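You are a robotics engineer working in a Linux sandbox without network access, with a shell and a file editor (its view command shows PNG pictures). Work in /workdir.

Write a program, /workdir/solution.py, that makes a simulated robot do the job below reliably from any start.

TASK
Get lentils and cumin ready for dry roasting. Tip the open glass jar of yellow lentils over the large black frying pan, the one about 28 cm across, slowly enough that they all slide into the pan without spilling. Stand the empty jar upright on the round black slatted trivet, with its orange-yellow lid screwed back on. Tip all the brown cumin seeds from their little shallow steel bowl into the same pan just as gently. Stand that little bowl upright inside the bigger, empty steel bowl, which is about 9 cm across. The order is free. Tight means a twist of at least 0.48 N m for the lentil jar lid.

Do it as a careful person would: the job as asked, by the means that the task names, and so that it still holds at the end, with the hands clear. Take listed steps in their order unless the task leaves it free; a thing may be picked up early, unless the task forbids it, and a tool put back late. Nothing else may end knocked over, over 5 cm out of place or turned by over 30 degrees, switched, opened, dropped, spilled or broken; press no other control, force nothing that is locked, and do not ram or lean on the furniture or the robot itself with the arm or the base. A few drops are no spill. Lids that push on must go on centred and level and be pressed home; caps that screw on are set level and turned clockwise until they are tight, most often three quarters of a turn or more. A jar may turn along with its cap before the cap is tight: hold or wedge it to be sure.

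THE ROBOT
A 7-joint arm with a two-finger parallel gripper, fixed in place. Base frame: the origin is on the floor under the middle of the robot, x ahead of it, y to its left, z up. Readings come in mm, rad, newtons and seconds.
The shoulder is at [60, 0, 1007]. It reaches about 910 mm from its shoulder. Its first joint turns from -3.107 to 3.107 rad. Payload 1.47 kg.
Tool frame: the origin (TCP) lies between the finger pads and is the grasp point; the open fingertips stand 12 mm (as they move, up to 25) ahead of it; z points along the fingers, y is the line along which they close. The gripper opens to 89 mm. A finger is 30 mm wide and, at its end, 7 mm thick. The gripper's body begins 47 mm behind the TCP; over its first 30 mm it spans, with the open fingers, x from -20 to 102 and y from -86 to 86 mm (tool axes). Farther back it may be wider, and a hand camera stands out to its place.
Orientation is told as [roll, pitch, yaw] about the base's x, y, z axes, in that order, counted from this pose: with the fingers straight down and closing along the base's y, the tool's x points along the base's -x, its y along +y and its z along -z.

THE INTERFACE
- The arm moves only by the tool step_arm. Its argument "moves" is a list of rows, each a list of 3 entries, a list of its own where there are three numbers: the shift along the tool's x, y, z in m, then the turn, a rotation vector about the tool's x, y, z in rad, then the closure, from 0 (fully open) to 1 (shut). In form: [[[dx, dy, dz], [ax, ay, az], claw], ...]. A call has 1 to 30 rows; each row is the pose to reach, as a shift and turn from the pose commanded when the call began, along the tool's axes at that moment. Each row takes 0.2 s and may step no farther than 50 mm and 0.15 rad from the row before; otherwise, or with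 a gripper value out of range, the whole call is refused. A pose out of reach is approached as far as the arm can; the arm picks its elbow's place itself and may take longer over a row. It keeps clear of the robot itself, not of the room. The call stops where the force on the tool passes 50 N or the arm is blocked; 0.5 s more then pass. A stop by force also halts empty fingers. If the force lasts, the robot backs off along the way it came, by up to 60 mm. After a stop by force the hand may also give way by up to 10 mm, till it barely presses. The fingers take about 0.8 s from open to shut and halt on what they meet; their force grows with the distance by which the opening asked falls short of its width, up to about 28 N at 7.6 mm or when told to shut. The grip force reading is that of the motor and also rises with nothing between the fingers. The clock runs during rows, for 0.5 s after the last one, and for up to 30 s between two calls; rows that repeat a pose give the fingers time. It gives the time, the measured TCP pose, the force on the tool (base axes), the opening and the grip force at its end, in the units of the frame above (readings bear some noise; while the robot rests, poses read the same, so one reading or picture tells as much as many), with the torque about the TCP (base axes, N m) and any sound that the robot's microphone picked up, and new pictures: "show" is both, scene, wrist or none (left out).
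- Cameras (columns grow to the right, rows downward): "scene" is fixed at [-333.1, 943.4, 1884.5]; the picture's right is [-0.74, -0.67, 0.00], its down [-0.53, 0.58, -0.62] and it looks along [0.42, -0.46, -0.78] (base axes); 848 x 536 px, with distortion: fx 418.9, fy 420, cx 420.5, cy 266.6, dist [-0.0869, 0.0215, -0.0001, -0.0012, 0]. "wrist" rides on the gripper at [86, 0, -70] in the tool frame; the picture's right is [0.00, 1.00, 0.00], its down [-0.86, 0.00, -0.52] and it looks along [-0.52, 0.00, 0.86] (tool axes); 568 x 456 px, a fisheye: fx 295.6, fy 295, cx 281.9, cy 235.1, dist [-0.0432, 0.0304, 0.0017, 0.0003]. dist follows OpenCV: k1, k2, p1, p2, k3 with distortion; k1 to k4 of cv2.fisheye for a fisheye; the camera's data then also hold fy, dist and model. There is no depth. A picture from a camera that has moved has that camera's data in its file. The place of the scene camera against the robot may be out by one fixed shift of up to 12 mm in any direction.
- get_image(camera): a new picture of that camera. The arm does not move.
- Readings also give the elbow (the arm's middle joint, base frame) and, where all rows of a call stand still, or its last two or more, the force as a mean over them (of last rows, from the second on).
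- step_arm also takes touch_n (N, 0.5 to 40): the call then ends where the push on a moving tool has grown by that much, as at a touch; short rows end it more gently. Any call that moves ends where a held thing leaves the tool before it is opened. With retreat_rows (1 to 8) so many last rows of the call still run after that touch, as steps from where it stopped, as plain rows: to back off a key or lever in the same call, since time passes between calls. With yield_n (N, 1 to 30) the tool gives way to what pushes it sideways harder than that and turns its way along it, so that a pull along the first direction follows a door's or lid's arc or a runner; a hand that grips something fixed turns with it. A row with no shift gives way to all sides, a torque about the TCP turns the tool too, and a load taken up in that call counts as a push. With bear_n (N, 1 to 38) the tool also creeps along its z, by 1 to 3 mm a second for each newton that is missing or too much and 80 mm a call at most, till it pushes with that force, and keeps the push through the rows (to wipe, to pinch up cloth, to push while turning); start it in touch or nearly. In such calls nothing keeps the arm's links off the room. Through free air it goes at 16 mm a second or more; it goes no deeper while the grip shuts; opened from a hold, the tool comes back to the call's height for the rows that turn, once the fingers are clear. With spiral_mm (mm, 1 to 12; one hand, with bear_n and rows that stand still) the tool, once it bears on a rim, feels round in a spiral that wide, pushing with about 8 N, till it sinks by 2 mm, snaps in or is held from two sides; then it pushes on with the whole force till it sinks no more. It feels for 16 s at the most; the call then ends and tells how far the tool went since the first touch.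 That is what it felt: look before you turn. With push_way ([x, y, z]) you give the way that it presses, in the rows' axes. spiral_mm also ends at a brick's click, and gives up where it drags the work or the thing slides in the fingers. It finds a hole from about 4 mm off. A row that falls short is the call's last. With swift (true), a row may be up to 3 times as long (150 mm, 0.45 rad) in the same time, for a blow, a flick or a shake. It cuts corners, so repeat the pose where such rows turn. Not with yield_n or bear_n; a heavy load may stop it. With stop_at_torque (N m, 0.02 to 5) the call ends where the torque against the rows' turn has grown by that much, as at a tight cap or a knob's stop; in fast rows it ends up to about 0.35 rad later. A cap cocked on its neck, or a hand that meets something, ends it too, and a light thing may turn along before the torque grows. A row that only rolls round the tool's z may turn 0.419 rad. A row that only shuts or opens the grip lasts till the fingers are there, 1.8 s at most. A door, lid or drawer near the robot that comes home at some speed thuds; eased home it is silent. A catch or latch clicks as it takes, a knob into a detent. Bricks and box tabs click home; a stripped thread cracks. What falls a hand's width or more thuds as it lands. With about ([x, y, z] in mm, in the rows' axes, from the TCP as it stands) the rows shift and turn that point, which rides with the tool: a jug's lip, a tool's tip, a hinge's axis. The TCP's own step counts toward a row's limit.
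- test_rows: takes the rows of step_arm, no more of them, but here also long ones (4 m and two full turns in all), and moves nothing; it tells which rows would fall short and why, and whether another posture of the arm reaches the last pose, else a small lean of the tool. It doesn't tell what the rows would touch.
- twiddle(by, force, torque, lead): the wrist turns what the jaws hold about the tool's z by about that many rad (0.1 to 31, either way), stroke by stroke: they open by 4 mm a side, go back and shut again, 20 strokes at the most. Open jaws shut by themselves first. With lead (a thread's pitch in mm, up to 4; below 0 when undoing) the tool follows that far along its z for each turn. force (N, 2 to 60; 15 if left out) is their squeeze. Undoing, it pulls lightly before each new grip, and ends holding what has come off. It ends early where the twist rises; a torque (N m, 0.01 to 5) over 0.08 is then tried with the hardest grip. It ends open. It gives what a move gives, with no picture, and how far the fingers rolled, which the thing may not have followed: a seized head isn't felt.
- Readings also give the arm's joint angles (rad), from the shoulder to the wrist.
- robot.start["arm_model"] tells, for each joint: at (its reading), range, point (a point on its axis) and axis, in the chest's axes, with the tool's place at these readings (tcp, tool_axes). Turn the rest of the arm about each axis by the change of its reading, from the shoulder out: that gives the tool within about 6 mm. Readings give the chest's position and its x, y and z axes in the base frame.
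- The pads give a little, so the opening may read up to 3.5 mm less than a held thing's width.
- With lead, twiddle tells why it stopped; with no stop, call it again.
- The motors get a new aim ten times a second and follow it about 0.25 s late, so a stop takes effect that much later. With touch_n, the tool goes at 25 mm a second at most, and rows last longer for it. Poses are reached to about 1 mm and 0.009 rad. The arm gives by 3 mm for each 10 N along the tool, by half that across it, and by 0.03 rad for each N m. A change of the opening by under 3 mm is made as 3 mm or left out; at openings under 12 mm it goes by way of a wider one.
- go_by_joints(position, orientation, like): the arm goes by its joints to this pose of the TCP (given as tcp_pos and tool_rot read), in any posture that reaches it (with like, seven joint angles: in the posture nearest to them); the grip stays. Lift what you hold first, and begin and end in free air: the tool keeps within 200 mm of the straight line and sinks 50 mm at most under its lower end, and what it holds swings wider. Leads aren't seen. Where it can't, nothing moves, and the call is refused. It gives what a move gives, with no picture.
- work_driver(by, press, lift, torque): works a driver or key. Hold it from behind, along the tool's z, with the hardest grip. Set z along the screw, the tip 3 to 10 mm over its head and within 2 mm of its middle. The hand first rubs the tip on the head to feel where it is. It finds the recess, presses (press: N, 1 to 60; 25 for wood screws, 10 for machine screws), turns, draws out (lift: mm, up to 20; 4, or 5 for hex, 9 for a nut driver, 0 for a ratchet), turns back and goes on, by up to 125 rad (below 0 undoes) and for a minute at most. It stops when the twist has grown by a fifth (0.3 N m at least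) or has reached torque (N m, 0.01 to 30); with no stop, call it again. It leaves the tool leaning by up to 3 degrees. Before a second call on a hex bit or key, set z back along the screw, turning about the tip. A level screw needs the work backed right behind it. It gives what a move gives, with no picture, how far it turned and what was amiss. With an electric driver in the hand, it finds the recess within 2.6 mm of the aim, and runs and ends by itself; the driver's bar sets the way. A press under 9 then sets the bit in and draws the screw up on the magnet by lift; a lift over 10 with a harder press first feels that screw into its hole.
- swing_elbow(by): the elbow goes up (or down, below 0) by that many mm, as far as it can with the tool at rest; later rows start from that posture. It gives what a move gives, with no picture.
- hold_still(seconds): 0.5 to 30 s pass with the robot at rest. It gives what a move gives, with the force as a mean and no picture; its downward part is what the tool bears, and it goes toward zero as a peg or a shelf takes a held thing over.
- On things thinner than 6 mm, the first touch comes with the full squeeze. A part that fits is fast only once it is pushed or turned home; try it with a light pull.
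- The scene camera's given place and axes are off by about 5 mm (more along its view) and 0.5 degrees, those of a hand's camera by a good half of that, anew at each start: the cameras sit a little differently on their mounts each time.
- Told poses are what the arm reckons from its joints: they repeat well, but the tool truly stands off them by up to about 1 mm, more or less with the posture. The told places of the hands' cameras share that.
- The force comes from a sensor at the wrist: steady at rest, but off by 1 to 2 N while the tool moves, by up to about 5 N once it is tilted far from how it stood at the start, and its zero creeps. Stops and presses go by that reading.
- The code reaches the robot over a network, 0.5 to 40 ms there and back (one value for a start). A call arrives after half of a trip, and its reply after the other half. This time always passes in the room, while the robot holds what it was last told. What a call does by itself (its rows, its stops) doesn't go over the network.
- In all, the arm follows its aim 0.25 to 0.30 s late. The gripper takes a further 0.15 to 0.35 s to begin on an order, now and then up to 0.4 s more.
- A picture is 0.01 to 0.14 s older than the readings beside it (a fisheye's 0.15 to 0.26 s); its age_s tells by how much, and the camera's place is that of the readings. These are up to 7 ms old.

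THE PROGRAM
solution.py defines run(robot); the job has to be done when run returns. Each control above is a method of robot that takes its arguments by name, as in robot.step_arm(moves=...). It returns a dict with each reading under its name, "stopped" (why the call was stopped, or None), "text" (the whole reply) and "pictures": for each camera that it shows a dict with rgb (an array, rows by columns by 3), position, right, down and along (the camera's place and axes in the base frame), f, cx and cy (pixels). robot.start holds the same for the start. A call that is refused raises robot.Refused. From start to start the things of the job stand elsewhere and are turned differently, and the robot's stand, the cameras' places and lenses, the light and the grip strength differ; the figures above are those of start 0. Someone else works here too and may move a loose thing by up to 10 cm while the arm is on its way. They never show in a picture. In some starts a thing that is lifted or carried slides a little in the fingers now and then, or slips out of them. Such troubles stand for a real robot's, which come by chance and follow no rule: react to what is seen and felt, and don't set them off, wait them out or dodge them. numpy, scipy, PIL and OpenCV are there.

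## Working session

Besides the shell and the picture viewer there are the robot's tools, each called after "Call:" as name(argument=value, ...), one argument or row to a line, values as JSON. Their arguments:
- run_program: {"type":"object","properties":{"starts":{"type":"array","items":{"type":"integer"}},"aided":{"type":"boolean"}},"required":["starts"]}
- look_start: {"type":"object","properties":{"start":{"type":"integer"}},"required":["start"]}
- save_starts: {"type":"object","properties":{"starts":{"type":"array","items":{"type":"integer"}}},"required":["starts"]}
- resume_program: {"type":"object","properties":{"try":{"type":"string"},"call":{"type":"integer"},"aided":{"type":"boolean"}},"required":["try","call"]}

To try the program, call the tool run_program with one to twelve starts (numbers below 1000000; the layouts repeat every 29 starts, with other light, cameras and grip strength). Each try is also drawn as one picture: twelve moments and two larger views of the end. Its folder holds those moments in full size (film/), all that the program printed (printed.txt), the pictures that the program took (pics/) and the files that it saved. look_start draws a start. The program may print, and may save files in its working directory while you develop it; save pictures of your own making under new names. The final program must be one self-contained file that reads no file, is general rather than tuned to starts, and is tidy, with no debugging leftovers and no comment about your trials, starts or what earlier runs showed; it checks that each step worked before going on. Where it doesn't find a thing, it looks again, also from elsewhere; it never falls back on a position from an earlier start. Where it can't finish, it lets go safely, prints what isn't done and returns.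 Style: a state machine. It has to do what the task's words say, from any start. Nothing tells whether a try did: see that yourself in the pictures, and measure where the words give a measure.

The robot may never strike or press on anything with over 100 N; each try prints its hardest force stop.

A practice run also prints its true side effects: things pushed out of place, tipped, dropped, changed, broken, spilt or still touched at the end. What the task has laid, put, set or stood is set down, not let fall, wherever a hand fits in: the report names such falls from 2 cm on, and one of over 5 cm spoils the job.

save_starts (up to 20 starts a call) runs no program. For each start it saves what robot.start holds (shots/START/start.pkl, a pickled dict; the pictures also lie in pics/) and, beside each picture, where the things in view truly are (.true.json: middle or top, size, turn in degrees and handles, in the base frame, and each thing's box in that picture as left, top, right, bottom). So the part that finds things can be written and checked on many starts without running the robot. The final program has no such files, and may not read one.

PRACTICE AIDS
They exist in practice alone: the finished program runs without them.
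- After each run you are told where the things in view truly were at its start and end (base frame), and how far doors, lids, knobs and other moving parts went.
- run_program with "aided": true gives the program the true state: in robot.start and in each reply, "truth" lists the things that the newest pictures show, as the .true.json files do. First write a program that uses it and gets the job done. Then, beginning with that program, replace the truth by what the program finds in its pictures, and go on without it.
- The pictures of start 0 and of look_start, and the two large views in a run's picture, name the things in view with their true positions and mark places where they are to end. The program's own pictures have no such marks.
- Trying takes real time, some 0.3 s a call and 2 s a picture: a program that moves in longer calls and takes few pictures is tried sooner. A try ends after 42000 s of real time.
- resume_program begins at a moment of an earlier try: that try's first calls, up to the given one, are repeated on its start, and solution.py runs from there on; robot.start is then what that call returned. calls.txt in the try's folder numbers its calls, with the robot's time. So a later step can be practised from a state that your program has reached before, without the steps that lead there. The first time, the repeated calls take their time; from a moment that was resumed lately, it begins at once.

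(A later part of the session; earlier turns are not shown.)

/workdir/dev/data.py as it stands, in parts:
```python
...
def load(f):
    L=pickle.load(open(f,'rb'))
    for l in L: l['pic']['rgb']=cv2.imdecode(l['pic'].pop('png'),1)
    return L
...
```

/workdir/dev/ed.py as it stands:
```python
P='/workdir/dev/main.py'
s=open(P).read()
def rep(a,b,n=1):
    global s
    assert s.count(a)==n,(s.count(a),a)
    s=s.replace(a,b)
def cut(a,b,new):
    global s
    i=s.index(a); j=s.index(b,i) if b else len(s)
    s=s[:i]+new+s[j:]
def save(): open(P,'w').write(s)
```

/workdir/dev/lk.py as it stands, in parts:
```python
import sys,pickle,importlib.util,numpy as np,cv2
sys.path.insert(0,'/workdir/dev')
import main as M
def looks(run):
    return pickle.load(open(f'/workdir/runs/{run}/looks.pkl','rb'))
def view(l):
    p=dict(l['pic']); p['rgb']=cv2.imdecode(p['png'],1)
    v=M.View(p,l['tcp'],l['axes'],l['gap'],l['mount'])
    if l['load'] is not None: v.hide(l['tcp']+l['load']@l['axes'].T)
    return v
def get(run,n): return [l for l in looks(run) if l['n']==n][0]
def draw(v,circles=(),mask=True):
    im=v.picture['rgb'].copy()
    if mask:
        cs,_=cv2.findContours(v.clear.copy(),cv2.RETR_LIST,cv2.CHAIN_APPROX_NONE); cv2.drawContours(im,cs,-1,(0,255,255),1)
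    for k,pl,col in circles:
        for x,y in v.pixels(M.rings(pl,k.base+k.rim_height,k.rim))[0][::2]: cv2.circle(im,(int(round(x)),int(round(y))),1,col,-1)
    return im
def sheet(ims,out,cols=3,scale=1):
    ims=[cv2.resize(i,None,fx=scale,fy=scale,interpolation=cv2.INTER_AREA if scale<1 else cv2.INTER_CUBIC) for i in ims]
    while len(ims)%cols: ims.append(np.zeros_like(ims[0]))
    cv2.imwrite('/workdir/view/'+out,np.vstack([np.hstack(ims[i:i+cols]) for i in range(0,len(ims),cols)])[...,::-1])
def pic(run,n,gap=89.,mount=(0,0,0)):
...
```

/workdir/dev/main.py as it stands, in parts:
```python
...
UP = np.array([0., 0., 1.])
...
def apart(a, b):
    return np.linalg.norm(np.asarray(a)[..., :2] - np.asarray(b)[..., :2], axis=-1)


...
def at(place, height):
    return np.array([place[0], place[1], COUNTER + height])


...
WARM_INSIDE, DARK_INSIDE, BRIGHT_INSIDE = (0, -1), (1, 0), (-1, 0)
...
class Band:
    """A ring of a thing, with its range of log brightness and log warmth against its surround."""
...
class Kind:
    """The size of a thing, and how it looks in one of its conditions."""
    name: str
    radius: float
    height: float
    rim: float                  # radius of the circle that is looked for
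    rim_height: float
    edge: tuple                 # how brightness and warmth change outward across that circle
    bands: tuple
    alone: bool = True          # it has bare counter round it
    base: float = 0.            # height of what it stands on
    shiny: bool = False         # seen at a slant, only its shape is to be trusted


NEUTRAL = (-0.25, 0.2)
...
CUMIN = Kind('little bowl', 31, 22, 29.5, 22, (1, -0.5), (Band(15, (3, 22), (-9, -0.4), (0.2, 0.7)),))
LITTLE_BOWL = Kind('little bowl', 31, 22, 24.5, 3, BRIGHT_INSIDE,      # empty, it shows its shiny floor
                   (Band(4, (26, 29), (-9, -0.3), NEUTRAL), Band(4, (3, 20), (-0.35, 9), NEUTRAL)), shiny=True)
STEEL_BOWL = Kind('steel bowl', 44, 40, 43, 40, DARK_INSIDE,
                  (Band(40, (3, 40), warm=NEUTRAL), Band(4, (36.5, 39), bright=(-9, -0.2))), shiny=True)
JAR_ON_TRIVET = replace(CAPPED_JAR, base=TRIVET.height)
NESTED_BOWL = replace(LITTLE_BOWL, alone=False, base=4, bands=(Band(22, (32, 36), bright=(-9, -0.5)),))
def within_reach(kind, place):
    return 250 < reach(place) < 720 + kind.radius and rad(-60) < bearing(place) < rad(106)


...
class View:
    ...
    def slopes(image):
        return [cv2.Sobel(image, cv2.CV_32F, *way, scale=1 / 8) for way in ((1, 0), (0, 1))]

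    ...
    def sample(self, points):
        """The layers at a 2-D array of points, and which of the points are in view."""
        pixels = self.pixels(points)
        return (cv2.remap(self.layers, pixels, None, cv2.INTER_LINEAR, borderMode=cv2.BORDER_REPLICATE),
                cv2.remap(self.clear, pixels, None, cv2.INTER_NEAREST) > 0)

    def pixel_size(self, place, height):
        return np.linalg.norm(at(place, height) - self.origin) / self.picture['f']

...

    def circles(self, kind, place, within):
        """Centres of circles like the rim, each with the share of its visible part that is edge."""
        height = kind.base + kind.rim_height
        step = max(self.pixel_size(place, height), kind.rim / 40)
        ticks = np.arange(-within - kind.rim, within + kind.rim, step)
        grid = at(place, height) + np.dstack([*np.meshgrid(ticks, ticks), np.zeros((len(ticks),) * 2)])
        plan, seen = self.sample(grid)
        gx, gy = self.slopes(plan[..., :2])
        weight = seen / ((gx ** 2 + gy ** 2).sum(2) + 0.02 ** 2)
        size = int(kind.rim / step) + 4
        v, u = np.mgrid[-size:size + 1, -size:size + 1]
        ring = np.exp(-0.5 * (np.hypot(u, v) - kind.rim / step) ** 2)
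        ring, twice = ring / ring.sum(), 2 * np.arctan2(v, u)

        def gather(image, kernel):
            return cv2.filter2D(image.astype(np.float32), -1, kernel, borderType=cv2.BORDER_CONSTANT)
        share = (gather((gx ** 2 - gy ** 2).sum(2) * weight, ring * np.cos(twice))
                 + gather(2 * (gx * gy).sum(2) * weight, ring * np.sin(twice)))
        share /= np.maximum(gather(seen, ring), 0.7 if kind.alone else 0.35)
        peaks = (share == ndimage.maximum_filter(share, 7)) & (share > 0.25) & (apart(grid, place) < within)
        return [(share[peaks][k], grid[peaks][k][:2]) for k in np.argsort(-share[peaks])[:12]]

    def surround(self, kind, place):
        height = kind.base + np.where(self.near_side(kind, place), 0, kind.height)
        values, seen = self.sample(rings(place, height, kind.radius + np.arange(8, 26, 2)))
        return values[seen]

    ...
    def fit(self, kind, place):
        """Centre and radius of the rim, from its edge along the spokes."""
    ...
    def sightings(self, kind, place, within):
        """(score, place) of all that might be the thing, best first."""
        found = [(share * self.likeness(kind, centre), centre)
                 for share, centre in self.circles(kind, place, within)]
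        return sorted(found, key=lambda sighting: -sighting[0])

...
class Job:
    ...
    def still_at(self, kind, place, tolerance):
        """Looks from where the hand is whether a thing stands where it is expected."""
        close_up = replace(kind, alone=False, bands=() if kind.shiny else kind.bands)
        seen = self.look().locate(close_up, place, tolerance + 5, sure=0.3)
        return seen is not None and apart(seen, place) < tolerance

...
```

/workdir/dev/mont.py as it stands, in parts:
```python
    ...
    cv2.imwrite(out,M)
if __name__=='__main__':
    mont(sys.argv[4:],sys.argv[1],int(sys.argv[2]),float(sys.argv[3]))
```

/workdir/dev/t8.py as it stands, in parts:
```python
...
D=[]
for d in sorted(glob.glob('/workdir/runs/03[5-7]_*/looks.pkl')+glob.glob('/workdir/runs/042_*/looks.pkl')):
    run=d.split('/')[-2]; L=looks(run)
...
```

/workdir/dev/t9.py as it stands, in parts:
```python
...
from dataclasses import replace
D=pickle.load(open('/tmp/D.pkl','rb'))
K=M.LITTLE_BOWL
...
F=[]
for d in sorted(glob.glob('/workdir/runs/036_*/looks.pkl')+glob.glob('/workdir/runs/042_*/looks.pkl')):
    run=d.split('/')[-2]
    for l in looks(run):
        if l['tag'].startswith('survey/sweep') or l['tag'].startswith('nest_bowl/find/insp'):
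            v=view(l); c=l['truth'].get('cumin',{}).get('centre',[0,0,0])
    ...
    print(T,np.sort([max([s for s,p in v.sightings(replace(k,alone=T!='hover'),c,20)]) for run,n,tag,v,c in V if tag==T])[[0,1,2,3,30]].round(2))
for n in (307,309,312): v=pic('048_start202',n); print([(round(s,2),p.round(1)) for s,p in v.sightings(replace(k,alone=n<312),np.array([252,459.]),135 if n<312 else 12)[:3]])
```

View /workdir/view/a.png

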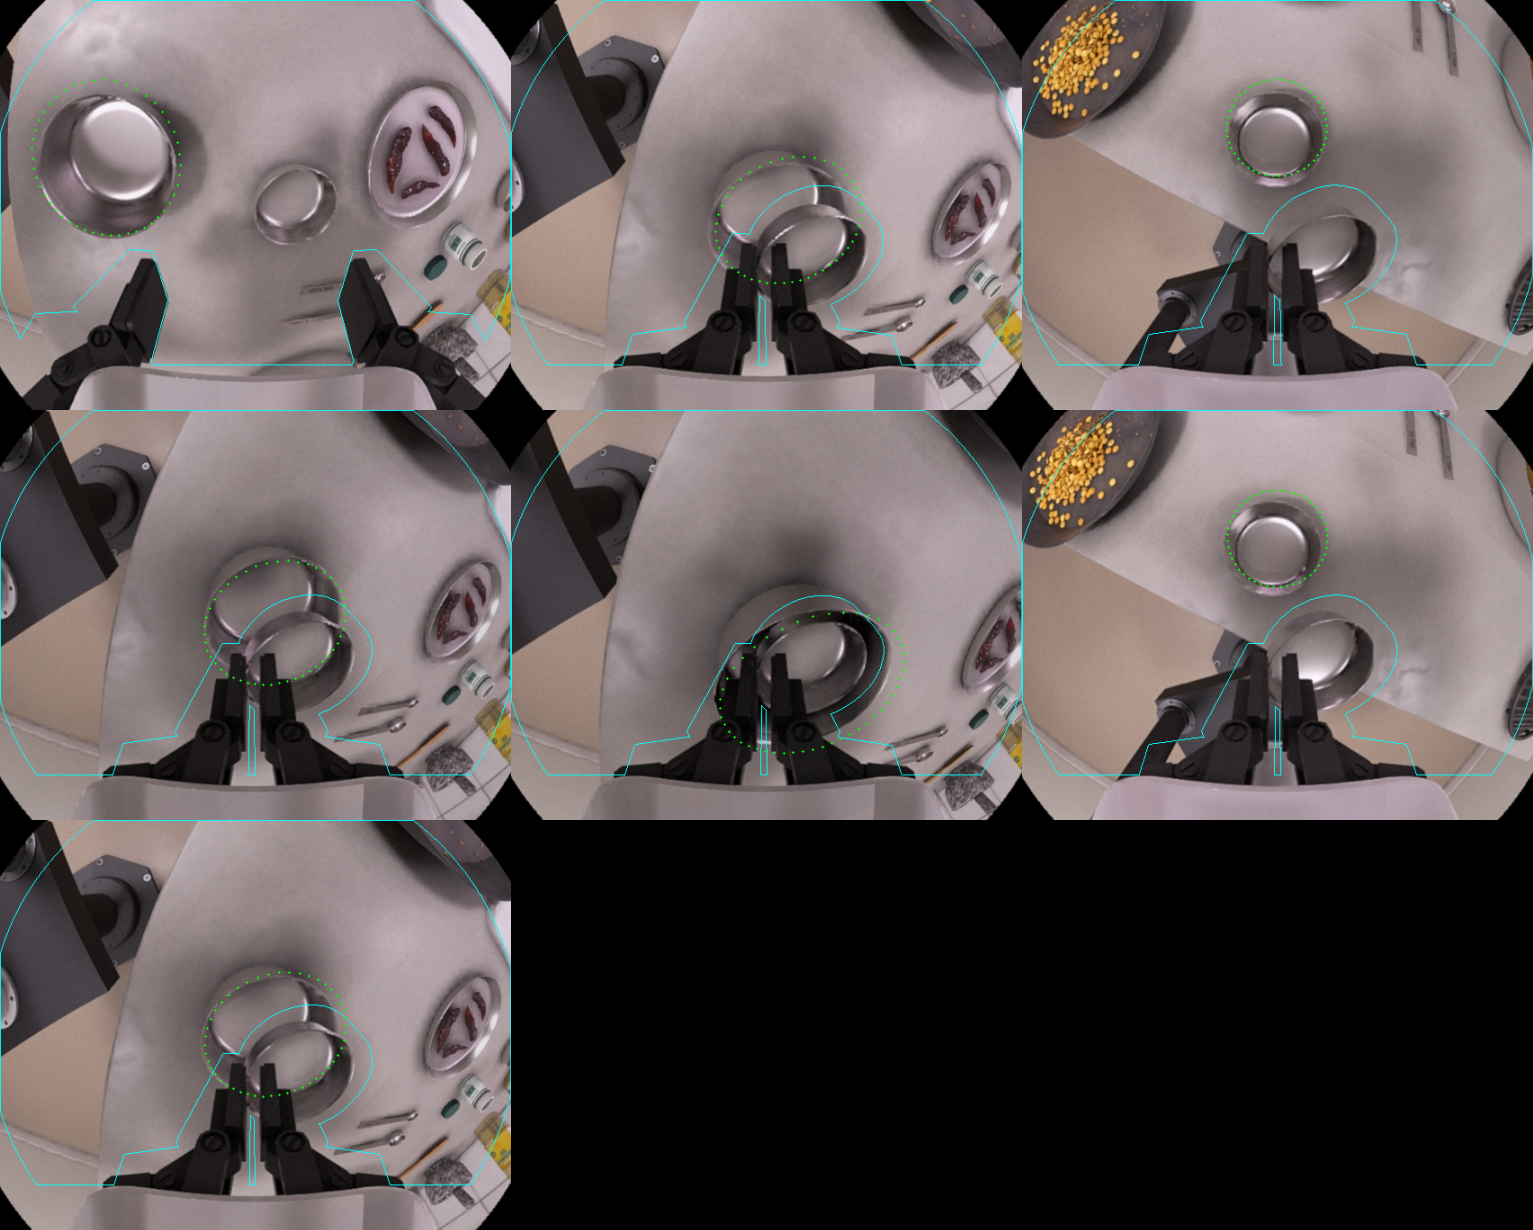

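```bash
cd /workdir && cat > dev/t10.py <<'E'
import sys,glob,pickle; sys.path.insert(0,'/workdir/dev')
from lk import *
from dataclasses import replace
import os
if not os.path.exists('/tmp/S.pkl'):
    D=[]
    for d in sorted(glob.glob('/workdir/runs/03[5-7]_*/looks.pkl')+glob.glob('/workdir/runs/042_*/looks.pkl')+glob.glob('/workdir/runs/050_*/looks.pkl')):
        run=d.split('/')[-2]; L=looks(run)
        for i,l in enumerate(L):
            if 'steel' not in l['truth']: continue
            c=np.array(l['truth']['steel']['centre'],float); b=l['truth'].get('cumin',{}).get('centre',[0,0,0])
            v=view(l); nested=M.apart(b,c)<20 and b[2]<935
            if l['tag'].startswith('nest_bowl/stand_on/still_at'): D.append((run,l['n'],'low' if nested else 'carry',l,c))
            elif 'inspect' in l['tag'] and M.apart(v.origin,c)<40: D.append((run,l['n'],'nested' if nested else 'top',l,c))
            elif l['tag'].startswith('survey/sweep') and M.apart(v.origin,c)<200: D.append((run,l['n'],'sweep',l,c))
    pickle.dump(D,open('/tmp/S.pkl','wb'))
D=pickle.load(open('/tmp/S.pkl','rb'))
V=[(run,n,tag,view(l),c) for run,n,tag,l,c in D]
K=M.STEEL_BOWL
if __name__=='__main__':
  for name,k in (('rim',K),('f34',replace(K,rim=34,rim_height=4,edge=(-1,0))),('f35.5',replace(K,rim=35.5,rim_height=4,edge=(-1,0)))):
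    for T in ('top','sweep','carry','nested'):
        E=[];S=[];R=[]
        for run,n,tag,v,c in V:
            if tag!=T: continue
            s=v.sightings(k if T in('top','sweep') else replace(k,alone=False,bands=()),c,20)
            if not s: E.append(99); S.append(0); continue
            p,r=v.fit(k,s[0][1]); E.append(M.apart(p,c)); S.append(s[0][0]); R.append(r)
        print(name,T,len(E),'err',np.sort(E)[[len(E)//2,-5,-4,-3,-2,-1]].round(1),'score',np.sort(S)[[0,1,2,3,len(S)//2]].round(2),'r',np.median(R).round(1))
  print('NESTED on empty', np.sort([max([s for s,p in v.sightings(M.NESTED_BOWL,c,135) if M.apart(p,c)<40]+[0]) for run,n,tag,v,c in V if tag=='top'])[-5:])
  print('NESTED on nested', np.sort([max([s for s,p in v.sightings(M.NESTED_BOWL,c,135) if M.apart(p,c)<10]+[0]) for run,n,tag,v,c in V if tag=='nested'])[:5])
E
python dev/t10.py
```

```text
rim top 114 err [1.2 2.4 4.1 4.2 4.4 6.8] score [0.47 0.47 0.48 0.5  0.69] r 43.0
rim sweep 47 err [4.1 6.8 6.9 8.2 9.1 9.3] score [0.16 0.17 0.18 0.35 0.67] r 43.0
rim carry 27 err [1.2 2.7 4.1 6.4 9.  9. ] score [0.54 0.55 0.57 0.68 0.77] r 43.0
rim nested 28 err [1.  1.5 1.5 1.6 1.9 2. ] score [0.75 0.81 0.81 0.85 0.9 ] r 42.1
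f34 top 114 err [1.2 2.1 3.1 3.4 3.7 3.7] score [0.66 0.66 0.66 0.67 0.74] r 36.4
f34 sweep 47 err [ 3.6  9.7 10.6 10.7 13.1 16. ] score [0.24 0.36 0.37 0.38 0.68] r 36.2
f34 carry 27 err [4.2 5.3 5.4 5.5 6.  6.6] score [0.6  0.63 0.63 0.63 0.69] r 34.0
f34 nested 28 err [1.7 2.5 2.6 2.8 3.3 3.4] score [0.74 0.75 0.75 0.77 0.82] r 35.5
f35.5 top 114 err [1.2 2.1 3.  3.4 3.7 3.7] score [0.75 0.76 0.76 0.77 0.81] r 36.4
f35.5 sweep 47 err [ 3.7  8.6  9.2 10.7 13.1 15.2] score [0.23 0.28 0.36 0.43 0.65] r 36.2
f35.5 carry 27 err [3.2 5.8 5.8 6.2 6.3 7.8] score [0.65 0.65 0.65 0.67 0.71] r 35.5
f35.5 nested 28 err [1.7 2.2 2.5 2.8 3.3 3.4] score [0.85 0.86 0.86 0.87 0.9 ] r 35.5
NESTED on empty [0.1587883  0.15889557 0.16481206 0.165025   0.16928667]
NESTED on nested [0.65838206 0.66860867 0.6697471  0.69034123 0.69799155]
```

```bash
cd /workdir && cat > dev/t11.py <<'E'
import sys,glob,pickle; sys.path.insert(0,'/workdir/dev')
from lk import *
from dataclasses import replace
k=replace(M.STEEL_BOWL,rim=36,rim_height=4,edge=(-1,0),bands=(M.Band(40,(3,40),warm=M.NEUTRAL),M.Band(4,(37,40),bright=(-9,-0.2)),M.Band(4,(3,30),(-0.45,9),M.NEUTRAL)))
F=[];R=[];T=[]
for d in sorted(glob.glob('/workdir/runs/03[5-7]_*/looks.pkl')+glob.glob('/workdir/runs/042_*/looks.pkl')):
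    run=d.split('/')[-2]; L=looks(run)
    c=[l['truth']['steel']['centre'] for l in L if 'steel' in l['truth']][0]
    sw=[l for l in L if l['tag'].startswith('survey/sweep')][:4]
    for kk in (M.STEEL_BOWL,k):
        S=sorted([(s,p) for l in sw for v in [view(l)] for s,p in v.sightings(kk,v.origin,380) if M.within_reach(kk,p)],key=lambda x:-x[0])
        true=max([s for s,p in S if M.apart(p,c)<25]+[0]); false=[(s,p) for s,p in S if M.apart(p,c)>70][:1]
        R.append((round(float(true),2),round(float(false[0][0]),2) if false else 0))
    for l in L:
        if 'inspect' in l['tag'] and l['tag'].startswith('survey'):
            v=view(l); c=l['truth'].get('steel',{}).get('centre',c)
            for s,p in v.sightings(k,v.origin,135)[:4]:
                if M.apart(p,c)>40: F.append((round(float(s),2),run,l['n'],p.round()))
            if M.apart(v.origin,c)<40: T.append(v.sightings(k,c,20)[0][0])
print('rim',R[::2]); print('floor',R[1::2])
F.sort(key=lambda f:-f[0]); print(F[:6]); print(np.sort(T)[:5])
E
python dev/t11.py
```

```text
rim [(0.78, 0.37), (0.64, 0.46), (0.58, 0.4), (0.75, 0.37), (0.81, 0.39), (0.68, 0.39), (0.78, 0.57), (0.8, 0.4), (0.83, 0.76), (0.72, 0.62), (0.67, 0.48), (0.82, 0.77), (0.64, 0.39), (0.73, 0.77), (0.83, 0.77), (0.72, 0.43), (0.51, 0.71), (0.62, 0.65), (0.73, 0.72), (0.66, 0.38), (0.74, 0.4), (0.65, 0.53), (0.69, 0.49), (0.44, 0.76), (0.76, 0.45), (0.56, 0.7), (0.75, 0.39), (0.5, 0.71), (0.69, 0.41), (0.73, 0.68), (0.65, 0.4), (0.71, 0.51), (0.69, 0.47), (0.75, 0.42), (0.74, 0.42), (0.64, 0.51)]
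floor [(0.73, 0.28), (0.72, 0.43), (0.58, 0.54), (0.55, 0.28), (0.7, 0.37), (0.73, 0.46), (0.67, 0.43), (0.79, 0.42), (0.69, 0.21), (0.75, 0.64), (0.59, 0.25), (0.65, 0.35), (0.58, 0.41), (0.78, 0.46), (0.64, 0.35), (0.76, 0.33), (0.51, 0.43), (0.61, 0.57), (0.65, 0.64), (0.67, 0.39), (0.7, 0.3), (0.7, 0.41), (0.73, 0.35), (0.2, 0.5), (0.81, 0.27), (0.75, 0.43), (0.76, 0.37), (0.53, 0.43), (0.57, 0.4), (0.67, 0.62), (0.7, 0.31), (0.7, 0.42), (0.62, 0.27), (0.79, 0.35), (0.81, 0.48), (0.71, 0.43)]
[(0.71, '035_start4', 22, array([670., 367.])), (0.46, '035_start6', 11, array([390., 293.])), (0.38, '035_start7', 13, array([431., -75.])), (0.37, '035_start4', 36, array([115., 341.])), (0.36, '035_start6', 13, array([393., 289.])), (0.36, '037_start17', 22, array([585., 129.]))]
[0.7749206  0.7993393  0.8028668  0.81034464 0.8107121 ]
```

```bash
cd /workdir && python - <<'E'
import sys,glob; sys.path.insert(0,'/workdir/dev')
from lk import *
from dataclasses import replace
k=replace(M.STEEL_BOWL,rim=36,rim_height=4,edge=(-1,0),bands=(M.Band(40,(3,40),warm=M.NEUTRAL),M.Band(4,(37,40),bright=(-9,-0.2)),M.Band(4,(3,30),(-0.45,9),M.NEUTRAL)))
runs=[d.split('/')[-2] for d in sorted(glob.glob('/workdir/runs/03[5-7]_*/looks.pkl')+glob.glob('/workdir/runs/042_*/looks.pkl'))]
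print(runs[23]); ims=[]
l=get('035_start4',22); v=view(l); print(l['truth']['steel']['centre']); ims.append(draw(v,[(k,np.array([670,367.]),(255,0,0))]))
L=looks(runs[23]); c=[l['truth']['steel']['centre'] for l in L if 'steel' in l['truth']][0]
for l in [l for l in L if l['tag'].startswith('survey/sweep')][:4]:
    v=view(l); print(v.circles(k,c,25)[:2],v.sightings(k,c,25)[:2]); ims.append(draw(v,[(k,c,(0,255,0))]))
sheet(ims,'a.png',3,0.9)
E
```

```text
037_start25
[175.0, 437.0, 935.0]
[(np.float32(0.64477485), array([144.26881219, 450.30363066]))] [(np.float32(0.2417217), array([144.26881219, 450.30363066]))]
[(np.float32(0.51541156), array([164.18467733, 449.47755887])), (np.float32(0.3541282), array([126.25328779, 463.70182994]))] [(np.float32(0.15462348), array([164.18467733, 449.47755887])), (np.float32(0.041444983), array([126.25328779, 463.70182994]))]
[] []
[] []
```

View /workdir/view/a.png

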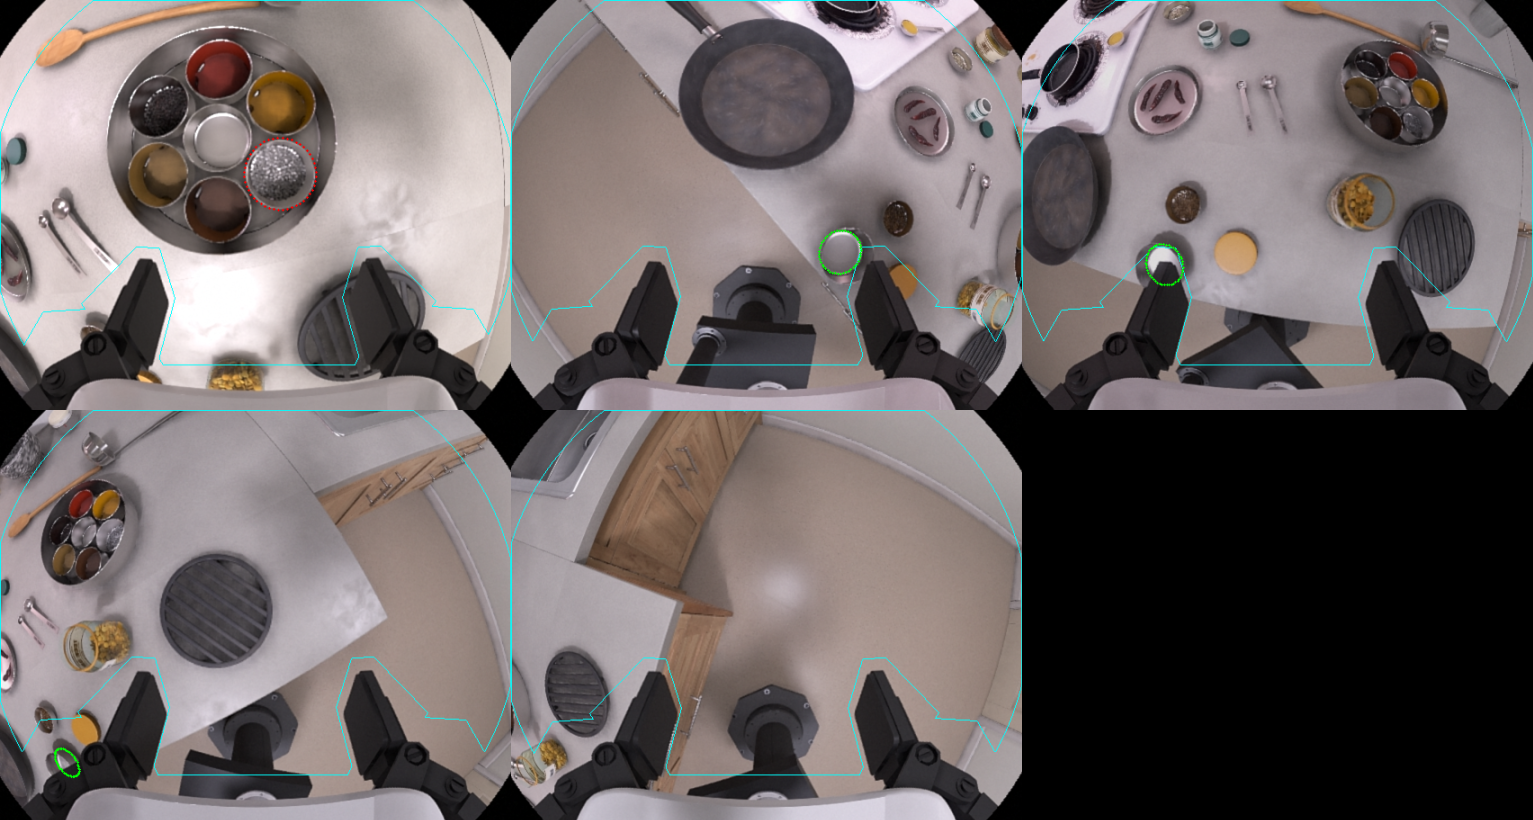

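```bash
cd /workdir && cat > /tmp/e.py <<'E'
import sys; sys.path.insert(0,'/workdir/dev')
import ed
ed.rep("""    shiny: bool = False         # seen at a slant, only its shape is to be trusted
""","""    steel: bool = False         # the circle is its shiny floor, which has to go with a lip above it
""")
ed.cut("LITTLE_BOWL = Kind(","JAR_ON_TRIVET =","""LITTLE_BOWL = Kind('little bowl', 31, 22, 24.5, 3, BRIGHT_INSIDE,
                   (Band(4, (26, 29), (-9, -0.3), NEUTRAL), Band(4, (3, 20), (-0.35, 9), NEUTRAL)), steel=True)
STEEL_BOWL = Kind('steel bowl', 44, 40, 36, 4, BRIGHT_INSIDE,
                  (Band(4, (37, 40), (-9, -0.2)), Band(4, (3, 30), (-0.45, 9), NEUTRAL)), steel=True)
""")
ed.rep("""        close_up = replace(kind, alone=False, bands=() if kind.shiny else kind.bands)
""","""        close_up = replace(kind, alone=False, bands=() if kind.steel else kind.bands)     # steel mirrors its surround
""")
ed.cut("    def circles(self","    def surround(",'''    def edge_share(self, grid, radius, least_seen):
        """For each point of a level grid: the share of the circle round it that shows as an edge."""
        plan, seen = self.sample(grid)
        gx, gy = self.slopes(plan[..., :2])
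        weight = seen / ((gx ** 2 + gy ** 2).sum(2) + 0.02 ** 2)
        cells = radius / apart(grid[0, 0], grid[0, 1])
        v, u = np.mgrid[-int(cells) - 4:int(cells) + 5, -int(cells) - 4:int(cells) + 5]
        ring = np.exp(-0.5 * (np.hypot(u, v) - cells) ** 2)
        ring, twice = ring / ring.sum(), 2 * np.arctan2(v, u)

        def gather(image, kernel):
            return cv2.filter2D(image.astype(np.float32), -1, kernel, borderType=cv2.BORDER_CONSTANT)
        share = (gather((gx ** 2 - gy ** 2).sum(2) * weight, ring * np.cos(twice))
                 + gather(2 * (gx * gy).sum(2) * weight, ring * np.sin(twice)))
        return share.clip(0) / np.maximum(gather(seen, ring), least_seen)

    def circles(self, kind, place, within):
        """Centres of circles like the kind's, each with its share of edge."""
        height, least_seen = kind.base + kind.rim_height, 0.7 if kind.alone else 0.35
        step = max(self.pixel_size(place, height), kind.rim / 40)
        ticks = np.arange(-within - kind.radius, within + kind.radius, step)
        grid = at(place, height) + np.dstack([*np.meshgrid(ticks, ticks), np.zeros((len(ticks),) * 2)])
        share = self.edge_share(grid, kind.rim, least_seen)
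        if kind.steel:
            lip = self.edge_share(grid + (kind.height - kind.rim_height) * UP, kind.radius - 1, least_seen)
            share = np.sqrt(share * lip)
        peaks = (share == ndimage.maximum_filter(share, 7)) & (share > 0.25) & (apart(grid, place) < within)
        return [(share[peaks][k], grid[peaks][k][:2]) for k in np.argsort(-share[peaks])[:12]]

''')
ed.save()
E
python /tmp/e.py; cat > dev/t12.py <<'E'
import sys,glob,pickle; sys.path.insert(0,'/workdir/dev')
from lk import *
from dataclasses import replace
def stat(name,V,k,Ts):
    for T in Ts:
        E=[];S=[];E0=[]
        for run,n,tag,v,c in V:
            if tag!=T: continue
            s=v.sightings(k if T in('top','sweep','side') or k is M.NESTED_BOWL else replace(k,alone=False,bands=()),c,20)
            if not s: E.append(99); S.append(0); E0.append(99); continue
            p,r=v.fit(k,s[0][1]); E.append(M.apart(p,c)); S.append(s[0][0]); E0.append(M.apart(s[0][1],c))
        print(name,T,len(E),'err',np.sort(E)[[len(E)//2,-4,-3,-2,-1]].round(1),'raw',np.sort(E0)[[len(E)//2,-4,-3,-2,-1]].round(1),'score',np.sort(S)[[0,1,2,3,len(S)//2]].round(2))
V=[(run,n,tag,view(l),c) for run,n,tag,l,c in pickle.load(open('/tmp/S.pkl','rb'))]
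stat('steel',V,M.STEEL_BOWL,('top','sweep','carry','nested'))
stat('nested',V,M.NESTED_BOWL,('nested',))
print('NESTED on empty', np.sort([max([s for s,p in v.sightings(M.NESTED_BOWL,c,135) if M.apart(p,c)<40]+[0]) for run,n,tag,v,c in V if tag=='top'])[-3:])
V=[(run,n,tag,view(l),c) for run,n,tag,l,c in pickle.load(open('/tmp/D.pkl','rb'))]
stat('little',V,M.LITTLE_BOWL,('top','hover','side'))
k=M.LITTLE_BOWL
for n in (307,309,312): v=pic('048_start202',n); print([(round(s,2),p.round(1)) for s,p in v.sightings(replace(k,alone=n<312),np.array([252,459.]),135 if n<312 else 12)[:3]])
k=M.STEEL_BOWL
F=[];R=[];G=[]
for d in sorted(glob.glob('/workdir/runs/03[5-7]_*/looks.pkl')+glob.glob('/workdir/runs/042_*/looks.pkl')):
    run=d.split('/')[-2]; L=looks(run)
    c=[l['truth']['steel']['centre'] for l in L if 'steel' in l['truth']][0]
    sw=[l for l in L if l['tag'].startswith('survey/sweep')][:4]
    S=sorted([(s,p) for l in sw for v in [view(l)] for s,p in v.sightings(k,v.origin,380) if M.within_reach(k,p)],key=lambda x:-x[0])
    true=max([s for s,p in S if M.apart(p,c)<25]+[0]); false=[(s,p) for s,p in S if M.apart(p,c)>70][:1]
    R.append((round(float(true),2),round(float(false[0][0]),2) if false else 0))
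    for l in L:
        if 'inspect' in l['tag'] and l['tag'].startswith('survey'):
            v=view(l); c=l['truth'].get('steel',{}).get('centre',c)
            for s,p in v.sightings(k,v.origin,135)[:4]:
                if M.apart(p,c)>40: F.append((round(float(s),2),run,l['n'],p.round()))
            for s,p in v.sightings(M.LITTLE_BOWL,v.origin,135)[:4]: G.append((round(float(s),2),run,l['n'],p.round()))
print(R); F.sort(key=lambda f:-f[0]); print(F[:4]); G.sort(key=lambda f:-f[0]); print(G[:4])
E
python dev/t12.py
```

```text
steel top 114 err [1.2 3.  3.4 3.6 3.7] raw [1.3 2.8 4.6 5.2 5.9] score [0.55 0.56 0.58 0.59 0.77]
steel sweep 47 err [ 3.7  8.5  8.7  9.3 16.7] raw [ 3.5  7.5  9.9 16.7 18.8] score [0.17 0.18 0.25 0.28 0.66]
steel carry 27 err [1.7 3.1 4.4 8.9 9. ] raw [1.9 3.6 8.9 9.  9.9] score [0.54 0.54 0.55 0.59 0.67]
steel nested 28 err [1.7 2.5 2.8 3.3 3.4] raw [1.1 2.  2.1 2.1 2.3] score [0.79 0.82 0.84 0.84 0.87]
nested nested 28 err [2.3 3.1 3.4 3.6 3.6] raw [2.2 3.  3.4 3.7 4.1] score [0.61 0.62 0.64 0.66 0.69]
NESTED on empty [0.16061898 0.16074806 0.1629786 ]
little top 64 err [1.7 2.6 2.6 2.6 2.9] raw [1.5 2.6 2.8 2.8 2.8] score [0.63 0.64 0.64 0.65 0.69]
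little hover 64 err [2.7 4.3 4.8 4.9 5. ] raw [1.3 3.2 3.3 3.3 3.9] score [0.6  0.72 0.72 0.72 0.76]
little side 69 err [1.4 3.2 3.3 3.3 3.6] raw [1.8 5.9 6.  6.4 7.4] score [0.48 0.48 0.49 0.53 0.61]
[(np.float32(0.61), array([250.7, 457.7])), (np.float32(0.51), array([258.9, 465.9])), (np.float32(0.4), array([257.1, 455.9]))]
[(np.float32(0.58), array([250.9, 456.1])), (np.float32(0.36), array([247.3, 449. ])), (np.float32(0.12), array([259.8, 465. ]))]
[(np.float32(0.59), array([251.6, 458.6]))]
[(0.73, 0.28), (0.66, 0.37), (0.54, 0.45), (0.6, 0.26), (0.71, 0.31), (0.67, 0.12), (0.7, 0.35), (0.78, 0.3), (0.76, 0.29), (0.69, 0.49), (0.62, 0.29), (0.64, 0.42), (0.56, 0.27), (0.72, 0.37), (0.64, 0.43), (0.72, 0.25), (0.49, 0.34), (0.55, 0.33), (0.68, 0.35), (0.62, 0.31), (0.71, 0.27), (0.66, 0.32), (0.69, 0.31), (0.3, 0.34), (0.75, 0.31), (0.62, 0.37), (0.74, 0.19), (0.48, 0.34), (0.57, 0.36), (0.69, 0.35), (0.65, 0.29), (0.68, 0.31), (0.64, 0.33), (0.76, 0.34), (0.75, 0.35), (0.65, 0.38)]
[(0.38, '035_start6', 11, array([391., 294.])), (0.35, '036_start11', 26, array([646., 255.])), (0.34, '036_start11', 26, array([653., 255.])), (0.33, '035_start7', 13, array([431., -74.]))]
[(0.3, '037_start28', 11, array([311., 246.])), (0.28, '035_start1', 34, array([443., 220.])), (0.28, '035_start5', 28, array([275., 566.])), (0.28, '037_start28', 13, array([310., 245.]))]
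```

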